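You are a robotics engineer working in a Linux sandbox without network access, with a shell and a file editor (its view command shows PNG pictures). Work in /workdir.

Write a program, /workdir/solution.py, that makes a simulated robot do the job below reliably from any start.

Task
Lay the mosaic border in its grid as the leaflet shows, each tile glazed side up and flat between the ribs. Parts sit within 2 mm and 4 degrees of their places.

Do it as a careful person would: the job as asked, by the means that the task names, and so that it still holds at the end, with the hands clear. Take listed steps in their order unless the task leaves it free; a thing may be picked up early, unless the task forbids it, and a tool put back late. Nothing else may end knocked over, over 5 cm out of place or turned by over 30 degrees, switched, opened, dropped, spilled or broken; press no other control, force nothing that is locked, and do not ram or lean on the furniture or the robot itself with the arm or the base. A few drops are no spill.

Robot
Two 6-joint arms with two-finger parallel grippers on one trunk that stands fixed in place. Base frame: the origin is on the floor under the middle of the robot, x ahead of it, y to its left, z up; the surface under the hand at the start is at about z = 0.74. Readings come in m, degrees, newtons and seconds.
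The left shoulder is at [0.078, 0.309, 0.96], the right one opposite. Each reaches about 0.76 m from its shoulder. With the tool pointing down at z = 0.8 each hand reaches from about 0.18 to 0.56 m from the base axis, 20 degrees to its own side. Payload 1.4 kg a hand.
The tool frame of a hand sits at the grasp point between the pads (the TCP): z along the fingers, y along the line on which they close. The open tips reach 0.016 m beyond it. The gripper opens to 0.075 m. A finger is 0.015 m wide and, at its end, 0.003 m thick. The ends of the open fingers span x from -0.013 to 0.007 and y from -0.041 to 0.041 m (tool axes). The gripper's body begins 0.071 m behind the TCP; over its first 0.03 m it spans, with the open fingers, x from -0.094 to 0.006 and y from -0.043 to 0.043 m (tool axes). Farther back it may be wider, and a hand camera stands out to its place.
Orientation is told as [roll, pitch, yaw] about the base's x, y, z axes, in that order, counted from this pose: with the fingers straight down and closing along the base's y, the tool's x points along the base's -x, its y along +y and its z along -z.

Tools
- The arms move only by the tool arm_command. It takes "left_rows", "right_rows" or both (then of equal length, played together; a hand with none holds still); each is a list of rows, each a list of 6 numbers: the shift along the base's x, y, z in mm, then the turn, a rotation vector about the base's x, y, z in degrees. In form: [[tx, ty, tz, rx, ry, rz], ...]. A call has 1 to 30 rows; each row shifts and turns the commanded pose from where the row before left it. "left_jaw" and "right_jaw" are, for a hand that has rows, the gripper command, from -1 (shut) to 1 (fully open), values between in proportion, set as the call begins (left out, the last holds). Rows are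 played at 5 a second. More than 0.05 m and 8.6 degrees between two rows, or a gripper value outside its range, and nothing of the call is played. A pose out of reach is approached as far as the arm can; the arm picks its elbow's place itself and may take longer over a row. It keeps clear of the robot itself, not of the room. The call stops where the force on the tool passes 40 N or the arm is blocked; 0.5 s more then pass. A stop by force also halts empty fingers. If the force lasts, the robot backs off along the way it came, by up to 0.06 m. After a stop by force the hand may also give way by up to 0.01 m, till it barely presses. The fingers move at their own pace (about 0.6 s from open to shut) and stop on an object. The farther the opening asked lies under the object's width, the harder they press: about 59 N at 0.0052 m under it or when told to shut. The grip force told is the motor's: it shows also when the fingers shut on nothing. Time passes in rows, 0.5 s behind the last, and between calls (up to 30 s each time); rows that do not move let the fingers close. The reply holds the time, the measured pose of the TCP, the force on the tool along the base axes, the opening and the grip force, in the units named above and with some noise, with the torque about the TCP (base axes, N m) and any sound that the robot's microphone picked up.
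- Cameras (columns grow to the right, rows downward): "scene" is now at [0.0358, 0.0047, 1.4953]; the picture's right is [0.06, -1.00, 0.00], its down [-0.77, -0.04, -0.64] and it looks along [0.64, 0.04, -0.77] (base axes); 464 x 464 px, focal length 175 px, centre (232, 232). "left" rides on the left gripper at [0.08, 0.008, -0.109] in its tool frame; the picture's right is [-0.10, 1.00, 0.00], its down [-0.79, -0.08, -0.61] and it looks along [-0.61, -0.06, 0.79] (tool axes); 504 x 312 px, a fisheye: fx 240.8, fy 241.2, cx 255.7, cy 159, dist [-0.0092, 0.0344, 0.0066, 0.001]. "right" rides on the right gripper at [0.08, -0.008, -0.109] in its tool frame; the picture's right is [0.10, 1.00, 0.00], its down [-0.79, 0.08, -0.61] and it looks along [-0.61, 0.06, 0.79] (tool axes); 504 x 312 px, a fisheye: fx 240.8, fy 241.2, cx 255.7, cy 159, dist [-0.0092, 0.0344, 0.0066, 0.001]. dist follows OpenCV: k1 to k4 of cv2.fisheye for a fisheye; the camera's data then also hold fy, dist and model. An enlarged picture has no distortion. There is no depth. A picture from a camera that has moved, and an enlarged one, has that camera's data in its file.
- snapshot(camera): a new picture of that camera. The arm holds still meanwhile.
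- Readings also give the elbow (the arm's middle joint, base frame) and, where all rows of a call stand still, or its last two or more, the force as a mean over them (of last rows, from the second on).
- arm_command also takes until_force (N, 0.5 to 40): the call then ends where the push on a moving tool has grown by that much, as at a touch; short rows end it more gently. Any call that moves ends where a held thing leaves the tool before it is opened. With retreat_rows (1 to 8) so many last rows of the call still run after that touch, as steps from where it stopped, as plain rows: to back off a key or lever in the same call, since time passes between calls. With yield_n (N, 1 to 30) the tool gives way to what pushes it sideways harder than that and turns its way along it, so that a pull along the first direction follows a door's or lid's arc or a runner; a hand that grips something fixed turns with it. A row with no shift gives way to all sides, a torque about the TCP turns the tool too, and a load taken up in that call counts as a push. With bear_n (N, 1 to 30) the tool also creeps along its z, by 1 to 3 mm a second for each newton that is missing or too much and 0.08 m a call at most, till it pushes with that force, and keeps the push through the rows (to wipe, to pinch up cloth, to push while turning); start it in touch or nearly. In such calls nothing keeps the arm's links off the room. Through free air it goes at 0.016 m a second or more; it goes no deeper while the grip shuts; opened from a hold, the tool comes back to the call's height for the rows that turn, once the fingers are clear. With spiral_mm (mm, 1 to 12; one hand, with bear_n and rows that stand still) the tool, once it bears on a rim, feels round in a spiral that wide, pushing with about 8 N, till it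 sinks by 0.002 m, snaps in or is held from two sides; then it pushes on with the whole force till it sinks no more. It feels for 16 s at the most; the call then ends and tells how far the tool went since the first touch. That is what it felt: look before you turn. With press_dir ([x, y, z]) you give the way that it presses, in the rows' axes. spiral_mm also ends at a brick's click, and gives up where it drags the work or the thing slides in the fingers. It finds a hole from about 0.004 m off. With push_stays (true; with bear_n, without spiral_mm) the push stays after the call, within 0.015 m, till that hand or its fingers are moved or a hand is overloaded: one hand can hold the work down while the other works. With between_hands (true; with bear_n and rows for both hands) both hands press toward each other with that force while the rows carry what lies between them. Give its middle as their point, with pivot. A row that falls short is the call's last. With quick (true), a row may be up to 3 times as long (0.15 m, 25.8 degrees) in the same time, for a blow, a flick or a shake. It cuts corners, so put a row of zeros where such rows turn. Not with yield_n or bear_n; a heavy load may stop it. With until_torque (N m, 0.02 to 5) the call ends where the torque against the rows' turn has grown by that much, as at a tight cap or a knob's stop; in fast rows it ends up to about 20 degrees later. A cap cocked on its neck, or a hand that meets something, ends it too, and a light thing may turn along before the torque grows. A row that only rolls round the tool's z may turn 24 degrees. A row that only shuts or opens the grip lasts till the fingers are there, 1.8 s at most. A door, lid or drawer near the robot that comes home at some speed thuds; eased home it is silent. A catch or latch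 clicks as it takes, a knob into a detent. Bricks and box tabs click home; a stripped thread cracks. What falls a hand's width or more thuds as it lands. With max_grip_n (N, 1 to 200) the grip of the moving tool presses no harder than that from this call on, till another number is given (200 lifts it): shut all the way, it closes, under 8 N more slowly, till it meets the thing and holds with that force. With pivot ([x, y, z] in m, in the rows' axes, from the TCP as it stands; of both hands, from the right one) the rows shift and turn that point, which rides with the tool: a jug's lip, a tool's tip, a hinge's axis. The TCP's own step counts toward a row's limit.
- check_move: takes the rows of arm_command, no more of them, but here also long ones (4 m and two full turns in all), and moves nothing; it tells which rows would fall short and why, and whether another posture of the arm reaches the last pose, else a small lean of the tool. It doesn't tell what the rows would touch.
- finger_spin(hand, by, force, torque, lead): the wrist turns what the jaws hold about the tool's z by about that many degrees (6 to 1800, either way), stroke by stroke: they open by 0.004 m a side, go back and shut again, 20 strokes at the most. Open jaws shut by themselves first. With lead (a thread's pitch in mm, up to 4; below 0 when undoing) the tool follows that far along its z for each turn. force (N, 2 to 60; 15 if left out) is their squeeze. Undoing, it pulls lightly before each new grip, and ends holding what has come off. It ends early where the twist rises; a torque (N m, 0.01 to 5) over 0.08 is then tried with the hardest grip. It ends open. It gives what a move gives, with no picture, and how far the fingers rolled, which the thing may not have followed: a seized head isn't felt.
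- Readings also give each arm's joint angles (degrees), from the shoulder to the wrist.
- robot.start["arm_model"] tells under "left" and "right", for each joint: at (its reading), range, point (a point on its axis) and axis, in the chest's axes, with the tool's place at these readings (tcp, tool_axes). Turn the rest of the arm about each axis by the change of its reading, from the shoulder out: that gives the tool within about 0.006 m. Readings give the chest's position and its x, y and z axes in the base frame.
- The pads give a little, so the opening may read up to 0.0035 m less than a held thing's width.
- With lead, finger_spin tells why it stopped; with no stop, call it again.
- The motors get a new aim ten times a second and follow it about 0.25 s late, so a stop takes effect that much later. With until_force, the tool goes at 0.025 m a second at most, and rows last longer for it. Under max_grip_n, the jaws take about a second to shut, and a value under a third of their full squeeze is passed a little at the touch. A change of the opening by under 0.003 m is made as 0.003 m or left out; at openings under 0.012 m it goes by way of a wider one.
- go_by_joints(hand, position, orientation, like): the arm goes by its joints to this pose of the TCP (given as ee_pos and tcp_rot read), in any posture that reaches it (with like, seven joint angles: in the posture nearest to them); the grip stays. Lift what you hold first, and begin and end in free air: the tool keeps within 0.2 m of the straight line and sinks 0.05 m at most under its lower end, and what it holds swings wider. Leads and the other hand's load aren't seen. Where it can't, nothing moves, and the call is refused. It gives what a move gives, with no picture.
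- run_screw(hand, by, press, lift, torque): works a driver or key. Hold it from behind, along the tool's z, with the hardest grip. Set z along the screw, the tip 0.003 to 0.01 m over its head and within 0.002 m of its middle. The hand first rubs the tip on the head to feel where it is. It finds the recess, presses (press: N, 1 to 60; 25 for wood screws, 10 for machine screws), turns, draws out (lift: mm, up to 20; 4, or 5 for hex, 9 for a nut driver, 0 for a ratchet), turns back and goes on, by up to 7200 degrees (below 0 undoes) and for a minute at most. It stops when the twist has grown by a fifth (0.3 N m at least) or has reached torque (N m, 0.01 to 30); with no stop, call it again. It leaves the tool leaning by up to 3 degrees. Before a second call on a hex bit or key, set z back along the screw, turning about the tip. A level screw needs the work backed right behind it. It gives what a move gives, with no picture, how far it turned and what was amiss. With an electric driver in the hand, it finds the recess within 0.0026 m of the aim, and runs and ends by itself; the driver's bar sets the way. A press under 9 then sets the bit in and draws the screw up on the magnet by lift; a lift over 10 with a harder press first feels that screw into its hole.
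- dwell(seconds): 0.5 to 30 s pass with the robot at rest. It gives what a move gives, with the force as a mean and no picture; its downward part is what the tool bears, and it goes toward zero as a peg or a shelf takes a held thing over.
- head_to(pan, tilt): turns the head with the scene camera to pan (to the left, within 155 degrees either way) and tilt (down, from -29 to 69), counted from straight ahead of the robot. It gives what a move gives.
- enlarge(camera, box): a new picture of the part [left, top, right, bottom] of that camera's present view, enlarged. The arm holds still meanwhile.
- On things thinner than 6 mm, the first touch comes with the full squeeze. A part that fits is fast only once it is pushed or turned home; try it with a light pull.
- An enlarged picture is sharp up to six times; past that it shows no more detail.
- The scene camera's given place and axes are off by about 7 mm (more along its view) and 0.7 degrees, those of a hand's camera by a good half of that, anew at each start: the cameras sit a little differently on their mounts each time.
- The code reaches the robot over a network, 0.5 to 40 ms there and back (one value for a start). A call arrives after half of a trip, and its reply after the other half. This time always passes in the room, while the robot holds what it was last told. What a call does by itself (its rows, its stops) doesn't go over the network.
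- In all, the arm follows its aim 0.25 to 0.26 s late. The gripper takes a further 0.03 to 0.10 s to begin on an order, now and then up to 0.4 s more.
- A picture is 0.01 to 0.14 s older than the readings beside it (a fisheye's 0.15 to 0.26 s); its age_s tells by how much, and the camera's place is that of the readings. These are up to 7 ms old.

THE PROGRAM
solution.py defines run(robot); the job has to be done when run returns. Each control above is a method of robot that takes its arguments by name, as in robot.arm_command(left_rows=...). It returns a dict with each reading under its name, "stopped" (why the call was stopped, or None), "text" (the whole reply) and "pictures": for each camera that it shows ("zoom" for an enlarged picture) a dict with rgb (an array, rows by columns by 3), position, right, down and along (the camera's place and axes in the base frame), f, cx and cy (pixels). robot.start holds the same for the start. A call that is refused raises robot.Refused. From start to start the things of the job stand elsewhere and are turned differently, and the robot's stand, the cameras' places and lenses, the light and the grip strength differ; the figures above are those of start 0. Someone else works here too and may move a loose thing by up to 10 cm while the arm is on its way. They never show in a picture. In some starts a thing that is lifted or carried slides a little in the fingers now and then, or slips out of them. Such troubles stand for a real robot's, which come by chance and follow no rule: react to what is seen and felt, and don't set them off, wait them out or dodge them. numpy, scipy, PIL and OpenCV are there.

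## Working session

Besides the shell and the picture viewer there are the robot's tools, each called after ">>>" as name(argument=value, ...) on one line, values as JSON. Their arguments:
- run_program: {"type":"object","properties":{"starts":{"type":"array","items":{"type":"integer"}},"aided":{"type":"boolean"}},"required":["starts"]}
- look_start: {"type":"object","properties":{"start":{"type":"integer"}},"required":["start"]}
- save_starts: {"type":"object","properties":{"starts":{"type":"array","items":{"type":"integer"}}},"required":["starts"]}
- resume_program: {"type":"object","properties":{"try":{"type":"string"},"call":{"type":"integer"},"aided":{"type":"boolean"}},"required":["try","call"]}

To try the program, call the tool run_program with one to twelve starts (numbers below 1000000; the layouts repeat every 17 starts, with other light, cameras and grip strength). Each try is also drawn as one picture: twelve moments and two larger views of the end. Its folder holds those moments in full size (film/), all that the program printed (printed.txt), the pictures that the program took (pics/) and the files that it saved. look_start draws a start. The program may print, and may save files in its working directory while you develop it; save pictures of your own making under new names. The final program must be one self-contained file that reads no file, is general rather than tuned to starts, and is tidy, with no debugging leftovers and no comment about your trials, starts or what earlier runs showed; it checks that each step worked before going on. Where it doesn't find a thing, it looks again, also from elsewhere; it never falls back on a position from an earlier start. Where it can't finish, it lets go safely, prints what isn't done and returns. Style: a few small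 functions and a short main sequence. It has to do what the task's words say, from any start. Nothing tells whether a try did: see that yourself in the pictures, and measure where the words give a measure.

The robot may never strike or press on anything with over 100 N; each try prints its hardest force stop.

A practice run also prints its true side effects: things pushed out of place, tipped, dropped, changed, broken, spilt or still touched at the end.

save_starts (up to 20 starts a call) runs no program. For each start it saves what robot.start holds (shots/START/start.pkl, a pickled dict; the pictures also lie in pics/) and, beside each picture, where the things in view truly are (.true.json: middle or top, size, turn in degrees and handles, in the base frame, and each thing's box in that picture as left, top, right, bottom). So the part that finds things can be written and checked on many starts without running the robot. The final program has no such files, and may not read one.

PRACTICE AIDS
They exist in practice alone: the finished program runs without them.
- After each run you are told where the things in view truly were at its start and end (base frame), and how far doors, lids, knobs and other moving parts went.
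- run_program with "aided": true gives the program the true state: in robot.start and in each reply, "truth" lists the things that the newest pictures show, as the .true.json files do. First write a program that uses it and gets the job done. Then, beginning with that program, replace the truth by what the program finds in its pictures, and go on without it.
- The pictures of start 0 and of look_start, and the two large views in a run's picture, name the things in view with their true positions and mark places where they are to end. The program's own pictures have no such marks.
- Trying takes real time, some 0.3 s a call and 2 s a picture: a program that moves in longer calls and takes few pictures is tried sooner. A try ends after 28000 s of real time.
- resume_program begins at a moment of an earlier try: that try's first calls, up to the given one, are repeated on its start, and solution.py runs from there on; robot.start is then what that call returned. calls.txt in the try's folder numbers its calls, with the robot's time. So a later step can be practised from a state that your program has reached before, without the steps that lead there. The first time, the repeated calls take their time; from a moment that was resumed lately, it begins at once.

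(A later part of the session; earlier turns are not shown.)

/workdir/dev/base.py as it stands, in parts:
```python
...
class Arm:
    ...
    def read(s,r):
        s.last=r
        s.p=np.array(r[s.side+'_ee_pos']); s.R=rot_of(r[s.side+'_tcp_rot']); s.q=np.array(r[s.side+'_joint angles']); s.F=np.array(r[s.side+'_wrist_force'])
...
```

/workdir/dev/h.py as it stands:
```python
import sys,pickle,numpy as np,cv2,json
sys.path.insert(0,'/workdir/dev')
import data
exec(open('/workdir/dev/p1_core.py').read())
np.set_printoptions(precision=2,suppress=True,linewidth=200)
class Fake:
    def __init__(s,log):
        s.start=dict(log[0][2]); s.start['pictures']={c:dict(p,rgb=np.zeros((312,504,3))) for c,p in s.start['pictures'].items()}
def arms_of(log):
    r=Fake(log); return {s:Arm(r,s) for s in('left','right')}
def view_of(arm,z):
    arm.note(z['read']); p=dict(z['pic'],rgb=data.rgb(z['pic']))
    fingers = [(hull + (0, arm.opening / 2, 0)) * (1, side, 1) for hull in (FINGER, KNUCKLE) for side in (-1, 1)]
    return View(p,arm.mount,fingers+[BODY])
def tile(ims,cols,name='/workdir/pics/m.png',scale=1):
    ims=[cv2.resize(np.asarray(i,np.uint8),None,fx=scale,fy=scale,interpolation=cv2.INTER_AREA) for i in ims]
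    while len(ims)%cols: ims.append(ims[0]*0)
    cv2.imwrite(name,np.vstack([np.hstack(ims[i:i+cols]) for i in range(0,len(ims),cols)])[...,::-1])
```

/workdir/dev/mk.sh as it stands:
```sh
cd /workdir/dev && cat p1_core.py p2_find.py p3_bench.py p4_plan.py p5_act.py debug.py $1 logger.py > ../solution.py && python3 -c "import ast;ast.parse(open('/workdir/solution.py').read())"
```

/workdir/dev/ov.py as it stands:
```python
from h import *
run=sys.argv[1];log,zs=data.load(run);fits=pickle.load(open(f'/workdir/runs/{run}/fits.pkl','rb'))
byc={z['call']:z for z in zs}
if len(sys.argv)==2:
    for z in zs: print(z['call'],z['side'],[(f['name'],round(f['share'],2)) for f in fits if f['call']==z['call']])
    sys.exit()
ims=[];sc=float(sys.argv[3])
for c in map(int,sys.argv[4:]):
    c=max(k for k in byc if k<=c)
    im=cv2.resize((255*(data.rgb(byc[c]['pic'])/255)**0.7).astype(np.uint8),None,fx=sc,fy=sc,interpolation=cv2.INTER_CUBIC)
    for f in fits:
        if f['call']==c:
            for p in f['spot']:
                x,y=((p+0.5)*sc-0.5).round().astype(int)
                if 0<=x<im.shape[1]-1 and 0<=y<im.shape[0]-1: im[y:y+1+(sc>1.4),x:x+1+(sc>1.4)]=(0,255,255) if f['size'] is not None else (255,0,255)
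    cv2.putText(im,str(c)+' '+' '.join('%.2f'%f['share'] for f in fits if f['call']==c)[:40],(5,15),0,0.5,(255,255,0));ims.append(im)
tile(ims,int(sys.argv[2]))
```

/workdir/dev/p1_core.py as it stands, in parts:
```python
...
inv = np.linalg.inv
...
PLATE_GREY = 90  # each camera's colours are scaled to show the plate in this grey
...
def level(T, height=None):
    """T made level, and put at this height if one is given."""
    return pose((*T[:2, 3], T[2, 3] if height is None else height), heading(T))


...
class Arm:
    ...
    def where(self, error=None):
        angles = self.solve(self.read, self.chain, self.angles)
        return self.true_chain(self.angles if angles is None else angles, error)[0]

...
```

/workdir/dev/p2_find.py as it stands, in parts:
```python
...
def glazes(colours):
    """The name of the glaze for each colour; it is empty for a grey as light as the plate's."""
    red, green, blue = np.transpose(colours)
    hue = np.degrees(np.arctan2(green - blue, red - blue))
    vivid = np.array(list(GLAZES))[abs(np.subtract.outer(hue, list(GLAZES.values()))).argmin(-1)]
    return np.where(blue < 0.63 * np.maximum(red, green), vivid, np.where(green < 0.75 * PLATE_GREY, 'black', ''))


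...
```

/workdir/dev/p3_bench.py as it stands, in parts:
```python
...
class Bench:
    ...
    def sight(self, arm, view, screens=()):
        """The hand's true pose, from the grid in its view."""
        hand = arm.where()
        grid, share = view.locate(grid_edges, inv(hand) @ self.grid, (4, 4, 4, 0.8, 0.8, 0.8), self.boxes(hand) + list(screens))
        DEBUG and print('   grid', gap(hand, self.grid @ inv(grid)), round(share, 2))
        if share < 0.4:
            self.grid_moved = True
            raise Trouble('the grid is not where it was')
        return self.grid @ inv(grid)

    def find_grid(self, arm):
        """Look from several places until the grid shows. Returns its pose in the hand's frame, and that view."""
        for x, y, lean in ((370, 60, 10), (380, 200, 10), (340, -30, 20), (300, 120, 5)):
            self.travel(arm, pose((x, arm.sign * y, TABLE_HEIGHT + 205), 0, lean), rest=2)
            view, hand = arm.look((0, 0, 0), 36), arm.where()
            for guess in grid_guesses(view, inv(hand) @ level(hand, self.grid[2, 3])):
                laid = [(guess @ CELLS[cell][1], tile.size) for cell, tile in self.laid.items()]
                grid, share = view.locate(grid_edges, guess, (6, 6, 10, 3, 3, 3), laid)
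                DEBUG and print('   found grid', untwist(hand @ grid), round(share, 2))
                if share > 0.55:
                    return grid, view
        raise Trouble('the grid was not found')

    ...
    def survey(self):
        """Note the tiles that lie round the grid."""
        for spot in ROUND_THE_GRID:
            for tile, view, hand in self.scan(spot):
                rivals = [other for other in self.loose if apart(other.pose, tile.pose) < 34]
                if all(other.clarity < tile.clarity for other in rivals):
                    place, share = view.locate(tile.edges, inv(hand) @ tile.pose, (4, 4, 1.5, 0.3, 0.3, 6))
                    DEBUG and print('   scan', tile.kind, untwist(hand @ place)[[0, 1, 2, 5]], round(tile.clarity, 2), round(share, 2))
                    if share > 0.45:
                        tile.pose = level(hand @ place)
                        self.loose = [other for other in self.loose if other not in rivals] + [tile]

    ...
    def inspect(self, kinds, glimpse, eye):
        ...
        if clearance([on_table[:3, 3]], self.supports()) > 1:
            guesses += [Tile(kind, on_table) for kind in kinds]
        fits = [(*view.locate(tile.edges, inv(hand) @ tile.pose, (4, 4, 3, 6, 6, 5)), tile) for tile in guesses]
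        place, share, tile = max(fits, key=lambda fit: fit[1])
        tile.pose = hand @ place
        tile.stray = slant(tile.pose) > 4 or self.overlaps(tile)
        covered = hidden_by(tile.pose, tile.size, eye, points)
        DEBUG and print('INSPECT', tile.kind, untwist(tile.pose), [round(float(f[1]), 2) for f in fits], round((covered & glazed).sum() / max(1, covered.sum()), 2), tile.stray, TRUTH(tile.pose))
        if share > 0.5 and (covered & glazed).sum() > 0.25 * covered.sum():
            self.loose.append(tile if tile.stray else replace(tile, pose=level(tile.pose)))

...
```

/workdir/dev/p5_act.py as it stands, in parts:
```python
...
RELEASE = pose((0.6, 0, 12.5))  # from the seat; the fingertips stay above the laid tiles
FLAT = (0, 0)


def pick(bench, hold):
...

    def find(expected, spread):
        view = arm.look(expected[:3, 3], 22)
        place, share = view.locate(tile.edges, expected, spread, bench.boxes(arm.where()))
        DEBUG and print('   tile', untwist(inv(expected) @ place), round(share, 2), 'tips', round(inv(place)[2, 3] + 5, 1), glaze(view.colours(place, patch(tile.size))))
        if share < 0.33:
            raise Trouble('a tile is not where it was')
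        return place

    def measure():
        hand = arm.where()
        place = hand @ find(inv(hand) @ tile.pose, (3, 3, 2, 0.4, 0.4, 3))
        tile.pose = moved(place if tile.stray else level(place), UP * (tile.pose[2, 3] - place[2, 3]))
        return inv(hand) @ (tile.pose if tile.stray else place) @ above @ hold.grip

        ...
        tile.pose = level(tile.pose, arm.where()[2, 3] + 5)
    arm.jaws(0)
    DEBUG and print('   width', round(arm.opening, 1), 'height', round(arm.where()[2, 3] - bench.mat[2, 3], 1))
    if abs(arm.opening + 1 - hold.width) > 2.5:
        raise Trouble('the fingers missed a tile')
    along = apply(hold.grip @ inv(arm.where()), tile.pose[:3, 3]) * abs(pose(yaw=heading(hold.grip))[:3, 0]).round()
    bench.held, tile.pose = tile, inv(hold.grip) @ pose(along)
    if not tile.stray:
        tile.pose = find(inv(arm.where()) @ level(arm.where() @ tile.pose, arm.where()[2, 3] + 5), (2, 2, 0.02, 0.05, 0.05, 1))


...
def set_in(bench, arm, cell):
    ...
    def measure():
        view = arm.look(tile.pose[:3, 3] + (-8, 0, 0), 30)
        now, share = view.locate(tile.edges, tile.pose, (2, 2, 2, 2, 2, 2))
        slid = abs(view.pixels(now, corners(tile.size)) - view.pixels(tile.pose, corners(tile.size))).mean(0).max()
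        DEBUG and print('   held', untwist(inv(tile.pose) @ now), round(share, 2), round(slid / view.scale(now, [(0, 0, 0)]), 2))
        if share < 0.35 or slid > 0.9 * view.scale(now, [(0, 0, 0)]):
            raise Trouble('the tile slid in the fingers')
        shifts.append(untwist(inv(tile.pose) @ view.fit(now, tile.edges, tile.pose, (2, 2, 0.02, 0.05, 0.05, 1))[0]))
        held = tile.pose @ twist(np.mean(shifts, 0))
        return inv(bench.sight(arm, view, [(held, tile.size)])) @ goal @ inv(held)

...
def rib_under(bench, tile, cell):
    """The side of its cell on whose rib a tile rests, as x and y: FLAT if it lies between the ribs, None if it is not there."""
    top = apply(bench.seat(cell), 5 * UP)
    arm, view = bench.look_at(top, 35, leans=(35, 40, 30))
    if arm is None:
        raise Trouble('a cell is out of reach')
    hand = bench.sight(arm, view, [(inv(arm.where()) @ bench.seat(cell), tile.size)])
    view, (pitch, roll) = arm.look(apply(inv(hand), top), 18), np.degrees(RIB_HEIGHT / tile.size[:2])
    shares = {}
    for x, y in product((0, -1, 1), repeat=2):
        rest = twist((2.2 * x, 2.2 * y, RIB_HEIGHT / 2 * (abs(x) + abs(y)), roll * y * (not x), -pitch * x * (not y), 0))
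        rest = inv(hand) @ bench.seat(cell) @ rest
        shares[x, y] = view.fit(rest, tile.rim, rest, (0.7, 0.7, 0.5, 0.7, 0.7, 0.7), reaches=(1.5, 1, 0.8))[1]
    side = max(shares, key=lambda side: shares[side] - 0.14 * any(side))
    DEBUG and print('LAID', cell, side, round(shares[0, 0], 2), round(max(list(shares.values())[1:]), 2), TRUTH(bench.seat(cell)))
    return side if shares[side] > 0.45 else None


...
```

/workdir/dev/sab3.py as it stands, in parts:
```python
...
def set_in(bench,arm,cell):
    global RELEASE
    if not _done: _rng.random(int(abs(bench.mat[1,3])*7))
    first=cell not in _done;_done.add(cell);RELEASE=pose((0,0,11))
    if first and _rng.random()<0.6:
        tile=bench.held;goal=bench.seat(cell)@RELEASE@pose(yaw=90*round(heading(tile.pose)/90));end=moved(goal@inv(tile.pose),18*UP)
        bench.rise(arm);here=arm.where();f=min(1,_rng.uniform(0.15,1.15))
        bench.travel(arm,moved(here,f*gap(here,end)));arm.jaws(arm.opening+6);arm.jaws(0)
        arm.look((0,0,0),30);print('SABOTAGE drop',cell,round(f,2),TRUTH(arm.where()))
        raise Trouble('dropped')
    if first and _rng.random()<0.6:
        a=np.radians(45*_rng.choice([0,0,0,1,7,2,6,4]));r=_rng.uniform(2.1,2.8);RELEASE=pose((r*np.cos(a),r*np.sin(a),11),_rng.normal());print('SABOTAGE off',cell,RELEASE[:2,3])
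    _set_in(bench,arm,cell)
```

```bash
cd /workdir/dev && grep -v RIM /tmp/i.txt | tail -n +41 | grep -v "022 4 .*(narrow,green)" | awk '$1<0.93' | cut -c1-170; echo; grep -v RIM /tmp/i.txt | grep "022 4 .*(narrow,green)" | tail -22 | cut -c1-170
```

```text
0.48 025 201 129 (square,red) [576 400 767 -18.15 5.3 48.13] [0.26] 0.0 True (,[0.6,0.397,0.754],62.0,0) [0.48]
0.49 022 7 1127 (square,red) [403 -264 758 -3.96 3.18 -4.67] [0.19,0.19,0.4,0.3] True (,[0.413,-0.236,0.754],-92.0,0) [0.27,0.24,0.49,0.44]
0.49 022 7 1297 (square,red) [403 -263 759 -4.61 2.82 -4.6 ] [0.01,0.19,0.37,0.26] True (,[0.413,-0.236,0.754],-92.0,0) [0.24,0.29,0.49,0.44]
0.49 025 201 371 (square,red) [577 399 764 -19.6 -4.86 45.27] [0.15] 0.0 True (,[0.6,0.397,0.754],62.0,0) [0.49]
0.52 022 7 708 (square,red) [410 -237 745 -0.37 0.72 -5.05] [0.43,0.36,0.38,0.27] True (,[0.412,-0.236,0.754],-92.0,0) [0.45,0.36,0.39,0.52]
0.53 025 201 500 (square,red) [572 -11 760 15.86 10.93 81.51] [0.3] 0.13 True (,[0.588,-0.004,0.754],-100.0,0) [0.53]
0.56 025 201 1088 (square,red) [571 -11 761 15.07 12.23 78.98] [0.18] 0.13 True (,[0.588,-0.004,0.754],-100.0,0) [0.56]
0.61 025 201 355 (square,red) [573 -9 761 -2.23 12.67 -10.22] [0.23] 0.18 True (,[0.588,-0.004,0.754],-100.0,0) [0.61]
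0.62 025 201 158 (square,red) [565 -11 758 0.07 11.26 -5.28] [0.2] 0.03 True (,[0.588,-0.004,0.754],-100.0,0) [0.62]
0.62 025 201 203 (square,red) [575 -10 760 0.66 11.97 -10.7 ] [0.47] 0.18 True (,[0.588,-0.004,0.754],-100.0,0) [0.62]
0.63 025 201 479 (square,red) [574 -10 761 1.79 12.24 -9.36] [0.41] 0.18 True (,[0.588,-0.004,0.754],-100.0,0) [0.63]
0.66 025 201 1075 (square,red) [569 -9 758 -2.48 6.7 -9.4 ] [0.37] 0.08 True (,[0.588,-0.004,0.754],-100.0,0) [0.66]
0.67 025 201 215 (square,red) [574 -10 761 1.25 12.51 -10. ] [0.44] 0.19 True (,[0.588,-0.004,0.754],-100.0,0) [0.67]
0.69 025 201 1036 (square,red) [565 -12 763 -5.93 -2.04 -100. ] [0.33] 0.16 True (,[0.588,-0.004,0.754],-100.0,0) [0.69]
0.73 025 201 1322 (square,red) [555 -12 767 1.57 2.96 -8.18] [0.5] 0.13 True (,[0.588,-0.004,0.754],-100.0,0) [0.73]
0.78 025 201 109 (square,red) [575 -8 761 -0.31 13. -12.45] [0.5] 0.21 True (,[0.588,-0.004,0.754],-100.0,0) [0.78]
0.78 025 201 1351 (square,red) [561 -15 765 -0.83 4.31 -9.01] [0.44] 0.13 True (,[0.588,-0.004,0.754],-100.0,0) [0.78]
0.79 022 7 202 (narrow,brown) [520 139 762 -0.46 -0.08 -3.04] [0.32,0.37,0.59,0.48] True (,[0.504,0.16,0.759],-89.0,31) [0.49,0.74,0.79,0.75]
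0.79 023 4 758 (square,yellow) [426 130 770 1.24 1.39 -2.02] [0.54] 0.94 True (,[0.437,0.119,0.768],-92.0,0) [0.79]
0.80 022 7 717 (square,red) [491 -61 768 -0.16 4.46 -5.68] [0.57,0.33,0.66,0.72] True (,[0.486,-0.042,0.764],178.0,0) [0.7,0.8,0.79,0.75]
0.82 022 7 721 (square,red) [488 -61 770 0.28 1.14 -4.88] [0.55,0.47,0.65,0.68] True (,[0.486,-0.042,0.764],178.0,0) [0.66,0.7,0.78,0.82]
0.82 023 7 168 (square,green) [516 132 763 -23.33 25.14 82.51] [0.72] 0.84 True (,[0.498,0.151,0.765],-92.0,31) [0.82]
0.84 025 205 68 (square,yellow) [431 201 753 0.06 0.19 83.3 ] [0.68] 0.97 False (,[0.434,0.186,0.754],174.0,0) [0.84]
0.86 022 7 1543 (square,red) [491 -62 774 0.25 6.59 -5.34] [0.64,0.34,0.73,0.74] True (,[0.491,-0.044,0.764],178.0,0) [0.71,0.86,0.79,0.85]
0.86 022 7 596 (square,red) [492 -60 765 1.42 3.02 -4.56] [0.68,0.64,0.74,0.71] True (,[0.486,-0.042,0.764],178.0,0) [0.75,0.72,0.86,0.85]
0.87 021 5 149 (square,green) [480 98 776 -0.07 0.66 -6.35] [0.5,0.58,0.56,0.68] True (,[0.485,0.09,0.774],-91.0,0) [0.53,0.66,0.8,0.87]
0.87 023 7 73 (square,yellow) [468 148 765 -13.6 -9.15 -96.29] [0.83] 0.92 True (,[0.454,0.165,0.76],-94.0,16) [0.87]
0.87 025 201 459 (square,red) [560 -8 766 -4.37 3.83 -101.29] [0.5] 0.15 True (,[0.588,-0.004,0.754],-100.0,0) [0.87]
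0.87 025 202 209 (narrow,red) [503 -8 769 -0.46 5.94 -1.01] [0.73] 1.0 True (,[0.488,0.019,0.764],-91.0,0) [0.87]
0.88 022 7 1568 (square,red) [498 -63 766 1.14 3.44 -4.2 ] [0.6,0.28,0.68,0.64] True (,[0.491,-0.044,0.764],178.0,0) [0.72,0.87,0.88,0.79]
0.88 022 7 1621 (square,red) [495 -63 768 0.38 0.32 -4.52] [0.61,0.55,0.57,0.64] True (,[0.491,-0.044,0.764],178.0,0) [0.72,0.84,0.88,0.79]
0.88 022 7 416 (square,red) [585 -125 754 -0.15 -0.58 54.01] [0.4,0.78,0.61,0.3] True (,[0.582,-0.1,0.754],-122.0,0) [0.88,0.88,0.88,0.7]
0.88 025 201 1334 (square,red) [559 -7 766 4.6 2.96 80.27] [0.59] 0.13 True (,[0.588,-0.004,0.754],-100.0,0) [0.88]
0.88 025 202 469 (square,green) [504 -46 765 0.63 2.71 0.7 ] [0.77] 0.87 True (,[0.487,-0.019,0.764],-89.0,0) [0.88]
0.88 025 202 526 (square,green) [505 -46 764 0.05 2. -0.08] [0.84] 0.9 True (,[0.487,-0.019,0.764],0.0,0) [0.88]
0.89 022 7 1164 (square,red) [498 -62 767 1.08 2.42 -4.05] [0.62,0.54,0.72,0.71] True (,[0.491,-0.044,0.764],178.0,0) [0.65,0.69,0.87,0.89]
0.89 022 7 1356 (square,red) [498 -64 767 0.93 2.4 -4.34] [0.61,0.53,0.74,0.73] True (,[0.492,-0.044,0.764],178.0,0) [0.74,0.66,0.87,0.89]
0.89 022 7 1360 (square,red) [499 -63 767 0.13 1.95 -5.17] [0.65,0.67,0.75,0.72] True (,[0.492,-0.044,0.764],178.0,0) [0.75,0.89,0.89,0.89]
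0.89 022 7 1590 (square,red) [499 -62 766 0.38 3.35 -4.98] [0.55,0.41,0.72,0.72] True (,[0.491,-0.043,0.764],178.0,0) [0.71,0.87,0.89,0.85]
0.89 022 7 684 (square,red) [492 -59 765 0.48 2.58 -5.36] [0.51,0.66,0.85,0.7] True (,[0.486,-0.042,0.764],178.0,0) [0.77,0.89,0.89,0.88]
0.89 023 7 591 (square,brown) [570 48 754 0.09 0.07 -98.32] [0.76] 0.91 False (,[0.557,0.07,0.754],-95.0,0) [0.89]
0.89 023 7 846 (square,red) [423 -103 769 0.52 8.63 -9. ] [0.57] 0.97 True (,[0.419,-0.089,0.767],174.0,7) [0.89]
0.90 021 5 75 (square,yellow) [433 199 752 0.59 0.49 -6.29] [0.57,0.74,0.52,0.54] False (,[0.43,0.186,0.754],-91.0,0) [0.9,0.88,0.88,0.62]
0.90 022 7 1000 (square,red) [513 -64 748 -0.4 -7.74 -5.38] [0.71,0.61,0.71,0.7] True (,[0.488,-0.041,0.764],178.0,0) [0.77,0.87,0.9,0.9]
0.90 022 7 1026 (square,red) [511 -63 753 -0.36 -5.2 -5.24] [0.59,0.71,0.64,0.68] True (,[0.49,-0.043,0.764],178.0,0) [0.74,0.66,0.87,0.9]
0.90 022 7 1046 (square,red) [499 -63 767 0.71 2.02 -4.47] [0.54,0.65,0.7,0.63] True (,[0.491,-0.044,0.764],178.0,0) [0.72,0.85,0.9,0.9]
0.90 022 7 1064 (square,red) [499 -63 767 1.14 2.26 -4.09] [0.55,0.54,0.72,0.64] True (,[0.491,-0.044,0.764],178.0,0) [0.73,0.74,0.88,0.9]
0.90 022 7 1156 (square,red) [495 -64 767 0.18 0.14 -5.13] [0.6,0.6,0.67,0.67] True (,[0.491,-0.044,0.764],178.0,0) [0.76,0.87,0.9,0.9]
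0.90 022 7 1160 (square,red) [497 -62 768 0.61 2.7 -4.54] [0.59,0.54,0.58,0.67] True (,[0.491,-0.044,0.764],178.0,0) [0.74,0.81,0.9,0.89]
0.90 022 7 1168 (square,red) [510 -61 755 -1.4 -4.56 -6.66] [0.58,0.66,0.65,0.66] True (,[0.491,-0.044,0.764],178.0,0) [0.74,0.85,0.9,0.9]
0.90 022 7 1187 (square,red) [499 -63 766 0.35 2.03 -4.99] [0.61,0.69,0.71,0.69] True (,[0.492,-0.044,0.764],178.0,0) [0.72,0.86,0.9,0.9]
0.90 022 7 1203 (square,red) [499 -64 767 0.72 2.14 -4.45] [0.65,0.5,0.7,0.62] True (,[0.492,-0.044,0.764],178.0,0) [0.76,0.85,0.9,0.9]
0.90 022 7 1230 (square,red) [498 -64 768 0.86 2.17 -4.52] [0.63,0.5,0.72,0.71] True (,[0.492,-0.044,0.764],178.0,0) [0.77,0.86,0.9,0.9]
0.90 022 7 1268 (square,red) [497 -64 768 0.57 2.36 -4.84] [0.57,0.62,0.66,0.71] True (,[0.492,-0.044,0.764],178.0,0) [0.67,0.77,0.89,0.9]
0.90 022 7 1334 (square,red) [498 -64 767 0.49 2.08 -5.01] [0.6,0.69,0.74,0.7] True (,[0.492,-0.044,0.764],178.0,0) [0.74,0.87,0.9,0.9]
0.90 022 7 1338 (square,red) [499 -63 767 0.84 2.1 -4.36] [0.62,0.62,0.71,0.66] True (,[0.492,-0.044,0.764],178.0,0) [0.75,0.87,0.88,0.9]
0.90 022 7 1342 (square,red) [499 -62 767 0.61 2.11 -4.64] [0.62,0.64,0.74,0.67] True (,[0.492,-0.044,0.764],178.0,0) [0.73,0.86,0.9,0.9]
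0.90 022 7 1346 (square,red) [499 -63 767 0.69 2.24 -4.46] [0.58,0.57,0.66,0.62] True (,[0.492,-0.044,0.764],178.0,0) [0.66,0.87,0.9,0.9]
0.90 022 7 1352 (square,red) [498 -65 766 0.45 1.92 -5.09] [0.63,0.68,0.71,0.71] True (,[0.492,-0.044,0.764],178.0,0) [0.73,0.87,0.9,0.9]
0.90 022 7 1368 (square,red) [498 -64 767 0.48 2.33 -4.78] [0.69,0.53,0.76,0.67] True (,[0.492,-0.044,0.764],178.0,0) [0.71,0.89,0.89,0.9]
0.90 022 7 1394 (square,red) [496 -64 768 0.34 2.59 -5.08] [0.48,0.52,0.68,0.7] True (,[0.492,-0.044,0.764],178.0,0) [0.71,0.78,0.9,0.9]
0.90 022 7 1510 (square,red) [499 -63 767 0.73 2.31 -4.53] [0.63,0.5,0.72,0.66] True (,[0.492,-0.044,0.764],178.0,0) [0.78,0.88,0.9,0.9]
0.90 022 7 390 (square,red) [585 -125 754 0.03 -0.56 54.26] [0.46,0.76,0.39,0.31] True (,[0.582,-0.1,0.754],-122.0,0) [0.9,0.88,0.88,0.71]
0.90 022 7 404 (square,red) [585 -124 754 -0.01 -0.59 54.25] [0.64,0.73,0.52,0.17] True (,[0.582,-0.1,0.754],-122.0,0) [0.9,0.88,0.88,0.54]
0.90 022 7 680 (square,red) [492 -58 765 0.52 2.54 -5.17] [0.56,0.66,0.83,0.72] True (,[0.486,-0.042,0.764],178.0,0) [0.77,0.9,0.9,0.88]
0.90 022 7 692 (square,red) [491 -59 766 1.15 3.5 -4.7 ] [0.51,0.41,0.74,0.69] True (,[0.486,-0.042,0.764],178.0,0) [0.77,0.88,0.9,0.88]
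0.90 022 7 704 (square,red) [493 -60 765 0.54 2.63 -5.51] [0.57,0.5,0.79,0.78] True (,[0.486,-0.042,0.764],178.0,0) [0.76,0.9,0.9,0.87]
0.90 022 7 816 (square,red) [503 -62 752 0.57 -6.65 -5.19] [0.61,0.74,0.72,0.59] True (,[0.486,-0.042,0.764],178.0,0) [0.69,0.88,0.9,0.88]
0.90 022 7 950 (square,red) [494 -61 766 0.36 2.18 -5.09] [0.57,0.39,0.68,0.63] True (,[0.488,-0.041,0.764],178.0,0) [0.75,0.87,0.9,0.9]
0.90 022 7 954 (square,red) [494 -59 768 -0.07 2.94 -5.25] [0.68,0.5,0.69,0.71] True (,[0.488,-0.041,0.764],178.0,0) [0.76,0.87,0.9,0.9]
0.90 022 7 958 (square,red) [493 -62 767 0.19 2.45 -5.24] [0.57,0.67,0.7,0.73] True (,[0.488,-0.041,0.764],178.0,0) [0.74,0.85,0.9,0.9]
0.90 022 7 962 (square,red) [494 -60 767 0.53 2.54 -4.92] [0.57,0.64,0.69,0.68] True (,[0.488,-0.041,0.764],178.0,0) [0.68,0.87,0.9,0.89]
0.90 022 7 966 (square,red) [492 -61 769 1.63 3.66 -3.42] [0.55,0.59,0.64,0.72] True (,[0.488,-0.041,0.764],178.0,0) [0.65,0.7,0.9,0.85]
0.90 022 7 970 (square,red) [496 -60 766 0.45 2.15 -4.88] [0.65,0.58,0.69,0.67] True (,[0.488,-0.041,0.764],178.0,0) [0.76,0.86,0.9,0.83]
0.90 022 7 995 (square,red) [494 -59 766 0.26 1.51 -5.47] [0.57,0.51,0.86,0.8] True (,[0.488,-0.041,0.764],178.0,0) [0.69,0.9,0.86,0.88]
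0.90 023 4 959 (square,yellow) [498 -40 761 1.26 -26.62 176.23] [0.79] 0.95 True (,[0.509,-0.056,0.76],-91.0,17) [0.9]
0.90 025 202 224 (narrow,red) [503 -9 769 -0.11 5.91 -1.03] [0.76] 0.91 True (,[0.488,0.019,0.764],-91.0,0) [0.9]
0.91 025 201 1260 (square,red) [575 -10 756 -0.41 0.97 -100.03] [0.67] 0.14 True (,[0.588,-0.004,0.754],-100.0,0) [0.91]
0.91 025 201 939 (square,red) [560 -6 766 3.85 4.07 78.62] [0.53] 0.15 True (,[0.588,-0.004,0.754],-100.0,0) [0.91]
0.91 025 202 177 (narrow,red) [503 -8 770 -0.46 6.09 -0.86] [0.74] 0.98 True (,[0.488,0.019,0.764],-91.0,0) [0.91]
0.91 025 202 192 (narrow,red) [503 -8 769 -0.43 5.89 -0.92] [0.73] 0.89 True (,[0.488,0.019,0.764],-91.0,0) [0.91]
0.91 025 202 254 (narrow,red) [503 -9 769 -0.69 5.87 -0.79] [0.76] 0.94 True (,[0.488,0.019,0.764],-91.0,0) [0.91]
0.91 025 202 273 (narrow,red) [503 -8 769 -0.9 5.62 -0.84] [0.76] 0.98 True (,[0.488,0.019,0.764],-91.0,0) [0.91]
0.91 025 202 290 (narrow,red) [504 -8 769 -0.39 5.44 -1.01] [0.76] 0.96 True (,[0.488,0.019,0.764],-91.0,0) [0.91]
0.92 021 5 408 (square,black) [464 -113 767 1.29 0.56 -4.98] [0.68,0.61,0.73,0.69] True (,[0.488,-0.121,0.766],-88.0,5) [0.83,0.89,0.91,0.92]
0.92 022 7 394 (square,red) [584 -124 754 -0.15 -0.02 53.89] [0.59,0.78,0.44,0.27] True (,[0.582,-0.1,0.754],-122.0,0) [0.92,0.88,0.89,0.57]
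0.92 022 7 442 (square,red) [584 -125 754 0.13 0.16 54.07] [0.54,0.78,0.21,0.28] True (,[0.582,-0.1,0.754],-122.0,0) [0.92,0.89,0.89,0.55]
0.92 025 202 239 (narrow,red) [503 -8 769 -0.92 5.53 -0.82] [0.76] 0.97 True (,[0.488,0.019,0.764],-91.0,0) [0.92]
0.92 025 202 305 (narrow,red) [505 -9 767 -0.26 4.29 -0.49] [0.83] 0.94 True (,[0.488,0.019,0.764],-90.0,0) [0.92]

0.42 022 4 1068 (narrow,green) [516 107 775 -5.51 10.94 69.46] [0.09,0.13,0.1,0.14] True (,[0.535,0.089,0.764],88.0,28) [0.23,0.26,0.32,0.42]
0.42 022 4 1268 (narrow,green) [514 103 776 -7.13 12.56 66.82] [0.06,0.06,0.05,0.2] True (,[0.491,0.096,0.764],178.0,0) [0.2,0.18,0.24,0.42]
0.42 022 4 438 (narrow,green) [517 103 765 0.78 16.98 71.63] [0.04,0.07,0.22,0.08] True (,[0.526,0.087,0.767],88.0,36) [0.1,0.22,0.42,0.25]
0.44 022 4 1222 (narrow,green) [511 99 777 -10.67 9.09 71.51] [0.12,0.13,0.13,0.22] True (,[0.491,0.097,0.764],178.0,0) [0.28,0.23,0.31,0.44]
0.45 022 4 915 (narrow,green) [510 84 777 -5.16 12.32 71.36] [0.22,0.17,0.09,0.34] True (,[0.492,0.097,0.764],178.0,0) [0.34,0.31,0.21,0.45]
0.46 022 4 962 (narrow,green) [514 95 776 -9.46 11.88 66.84] [0.08,0.05,0.05,0.16] True (,[0.535,0.089,0.764],88.0,28) [0.2,0.25,0.25,0.46]
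0.47 022 4 1346 (narrow,green) [515 104 774 -6.32 17.52 68.89] [0.08,0.15,0.22,0.27] True (,[0.492,0.096,0.764],178.0,0) [0.33,0.46,0.47,0.47]
0.48 022 4 1192 (narrow,green) [514 106 776 -9.83 16.08 65.04] [0.08,0.12,0.05,0.28] True (,[0.491,0.097,0.764],178.0,0) [0.16,0.19,0.31,0.48]
0.48 022 4 751 (narrow,green) [509 84 777 -2.68 14.47 71.99] [0.28,0.19,0.11,0.32] True (,[0.492,0.097,0.764],178.0,0) [0.36,0.33,0.24,0.48]
0.50 022 4 1438 (narrow,green) [514 98 775 -6.34 14. 64.8 ] [0.04,0.04,0.12,0.12] True (,[0.492,0.096,0.764],178.0,0) [0.35,0.32,0.39,0.5]
0.50 022 4 763 (narrow,green) [515 109 771 7.07 7.77 82.43] [0.22,0.2,0.21,0.29] True (,[0.532,0.089,0.765],88.0,30) [0.4,0.39,0.42,0.5]
0.53 022 4 767 (narrow,green) [497 182 764 0.61 0.65 87.87] [0.39,0.38,0.47,0.41] True (,[0.494,0.174,0.764],-91.0,0) [0.43,0.41,0.53,0.48]
0.56 022 4 1080 (narrow,green) [478 185 753 -5.73 -0.08 85.33] [0.15,0.47,0.16,0.11] True (,[0.494,0.174,0.764],-92.0,0) [0.55,0.56,0.31,0.23]
0.56 022 4 1212 (narrow,green) [478 185 753 -5.71 0.19 85.17] [0.18,0.43,0.12,0.16] True (,[0.494,0.174,0.764],-92.0,0) [0.41,0.56,0.29,0.29]
0.57 022 4 1452 (narrow,green) [518 109 771 -6.25 7.67 79.74] [0.3,0.23,0.26,0.31] True (,[0.537,0.089,0.764],88.0,27) [0.38,0.42,0.57,0.57]
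0.59 022 4 1234 (narrow,green) [483 195 767 1.2 4.65 -2.17] [0.06,0.2,0.44,0.48] True (,[0.496,0.212,0.764],-92.0,0) [0.57,0.44,0.56,0.59]
0.62 022 4 927 (narrow,green) [522 101 764 -2.14 0.26 83.28] [0.26,0.25,0.31,0.29] True (,[0.534,0.089,0.765],88.0,29) [0.45,0.39,0.44,0.62]
0.66 022 4 1298 (narrow,green) [486 168 762 -0. -1.8 -2.77] [0.51,0.48,0.54,0.38] True (,[0.495,0.173,0.764],-92.0,0) [0.61,0.56,0.66,0.59]
0.67 022 4 608 (narrow,green) [487 197 761 0.31 -2.28 -2.48] [0.11,0.4,0.59,0.58] True (,[0.496,0.212,0.764],-91.0,0) [0.44,0.57,0.67,0.6]
0.70 022 4 935 (narrow,green) [515 96 765 0.6 17.03 -1. ] [0.12,0.12,0.24,0.42] True (,[0.534,0.089,0.765],88.0,29) [0.27,0.55,0.55,0.7]
0.90 022 4 939 (narrow,green) [486 196 764 0.13 -0.31 -2.74] [0.52,0.42,0.61,0.6] True (,[0.496,0.212,0.764],-92.0,0) [0.55,0.59,0.69,0.9]
0.96 022 4 1466 (narrow,green) [486 195 764 0.07 -0.6 -2.75] [0.51,0.43,0.6,0.55] True (,[0.497,0.212,0.764],-92.0,0) [0.63,0.53,0.68,0.96]
```

```bash
cd /workdir/dev && python3 ov.py 028_start303 2 0.8 73 75
```

```text
(no output)
```

View /workdir/pics/m.png

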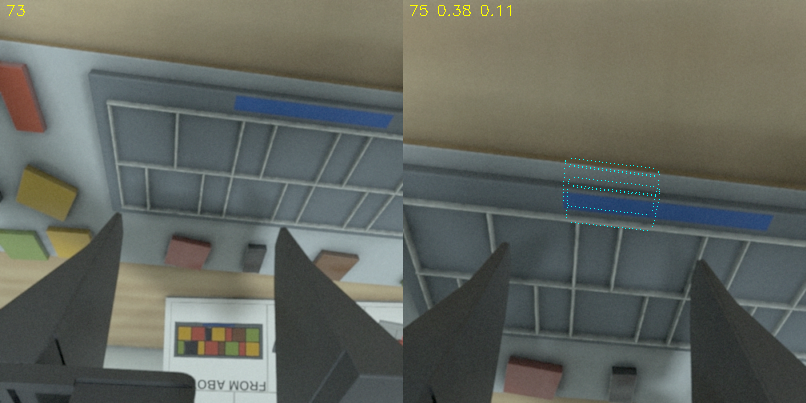

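```bash
cd /workdir/dev && python3 - <<'E'
def sub(f,*pairs):
    s=open(f).read()
    for a,b in pairs:
        assert s.count(a)==1,(a,s.count(a))
        s=s.replace(a,b)
    open(f,'w').write(s)
sub('p2_find.py',("""    return np.where(blue < 0.63 * np.maximum(red, green), vivid, np.where(green < 0.75 * PLATE_GREY, 'black', ''))""",
"""    dull = np.where(np.maximum(green, blue) < 0.75 * PLATE_GREY, 'black', '')
    return np.where(blue < 0.63 * np.maximum(red, green), vivid, dull)"""))
sub('p3_bench.py',("if share < 0.4:","if share < 0.55:"),("if share > 0.55:","if share > 0.68:"),("if share > 0.45:","if share > 0.75:"),("if share > 0.5 and","if share > 0.72 and"))
sub('p5_act.py',("def find(expected, spread):","def find(expected, spread, least):"),("if share < 0.33:","if share < least:"),
("(3, 3, 2, 0.4, 0.4, 3))","(3, 3, 2, 0.4, 0.4, 3), 0.58)"),
("""        tile.pose = find(inv(arm.where()) @ level(arm.where() @ tile.pose, arm.where()[2, 3] + 5), (2, 2, 0.02, 0.05, 0.05, 1))""",
"""        flat = inv(arm.where()) @ level(arm.where() @ tile.pose, arm.where()[2, 3] + 5)
        tile.pose = find(flat, HELD_SPREAD, 0.4)"""),
("tile.pose, (2, 2, 0.02, 0.05, 0.05, 1))[0]))","tile.pose, HELD_SPREAD)[0]))"),
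("FLAT = (0, 0)\n","HELD_SPREAD = (2, 2, 0.02, 0.05, 0.05, 1)  # a tile's height and tilt in the hand are known from touch\nFLAT = (0, 0)\n"),
("if share < 0.35 or","if share < 0.5 or"),("0.14 * any(side)","0.18 * any(side)"),("shares[side] > 0.45","shares[side] > 0.65"))
E
sed -i 's/RELEASE=pose((0,0,11))/RELEASE=pose((0.6,0,12.5))/; s/r\*np.sin(a),11)/r*np.sin(a),12.5)/' sab3.py; grep -n "review" ../runs/028*/debug.txt | grep black | cut -c1-150; bash mk.sh
```

```text
../runs/028_start300/debug.txt:642:713    review 6 ('square', 'black') [36.69 30.72 26.3 ] black
../runs/028_start300/debug.txt:645:713    review 12 ('narrow', 'black') [38.09 32.94 28.21] black
../runs/028_start301/debug.txt:464:568    review 6 ('square', 'black') [35.32 30.   25.16] black
../runs/028_start301/debug.txt:467:568    review 12 ('narrow', 'black') [42.25 35.1  29.74] black
../runs/028_start302/debug.txt:590:652    review 6 ('square', 'black') [33.92 29.71 25.6 ] black
../runs/028_start302/debug.txt:593:652    review 12 ('narrow', 'black') [36.19 32.05 27.01] black
../runs/028_start303/debug.txt:561:660    review 6 ('square', 'black') [40.5  37.32 33.17] black
../runs/028_start303/debug.txt:564:660    review 12 ('narrow', 'black') [40.13 35.86 29.19] black
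../runs/028_start304/debug.txt:398:501    review 6 ('square', 'black') [35.61 30.09 24.67] black
../runs/028_start304/debug.txt:401:501    review 12 ('narrow', 'black') [42.63 36.23 30.  ] black
../runs/028_start305/debug.txt:438:539    review 6 ('square', 'black') [39.53 34.47 29.96] black
../runs/028_start305/debug.txt:441:539    review 12 ('narrow', 'black') [41.37 35.18 30.25] black
```

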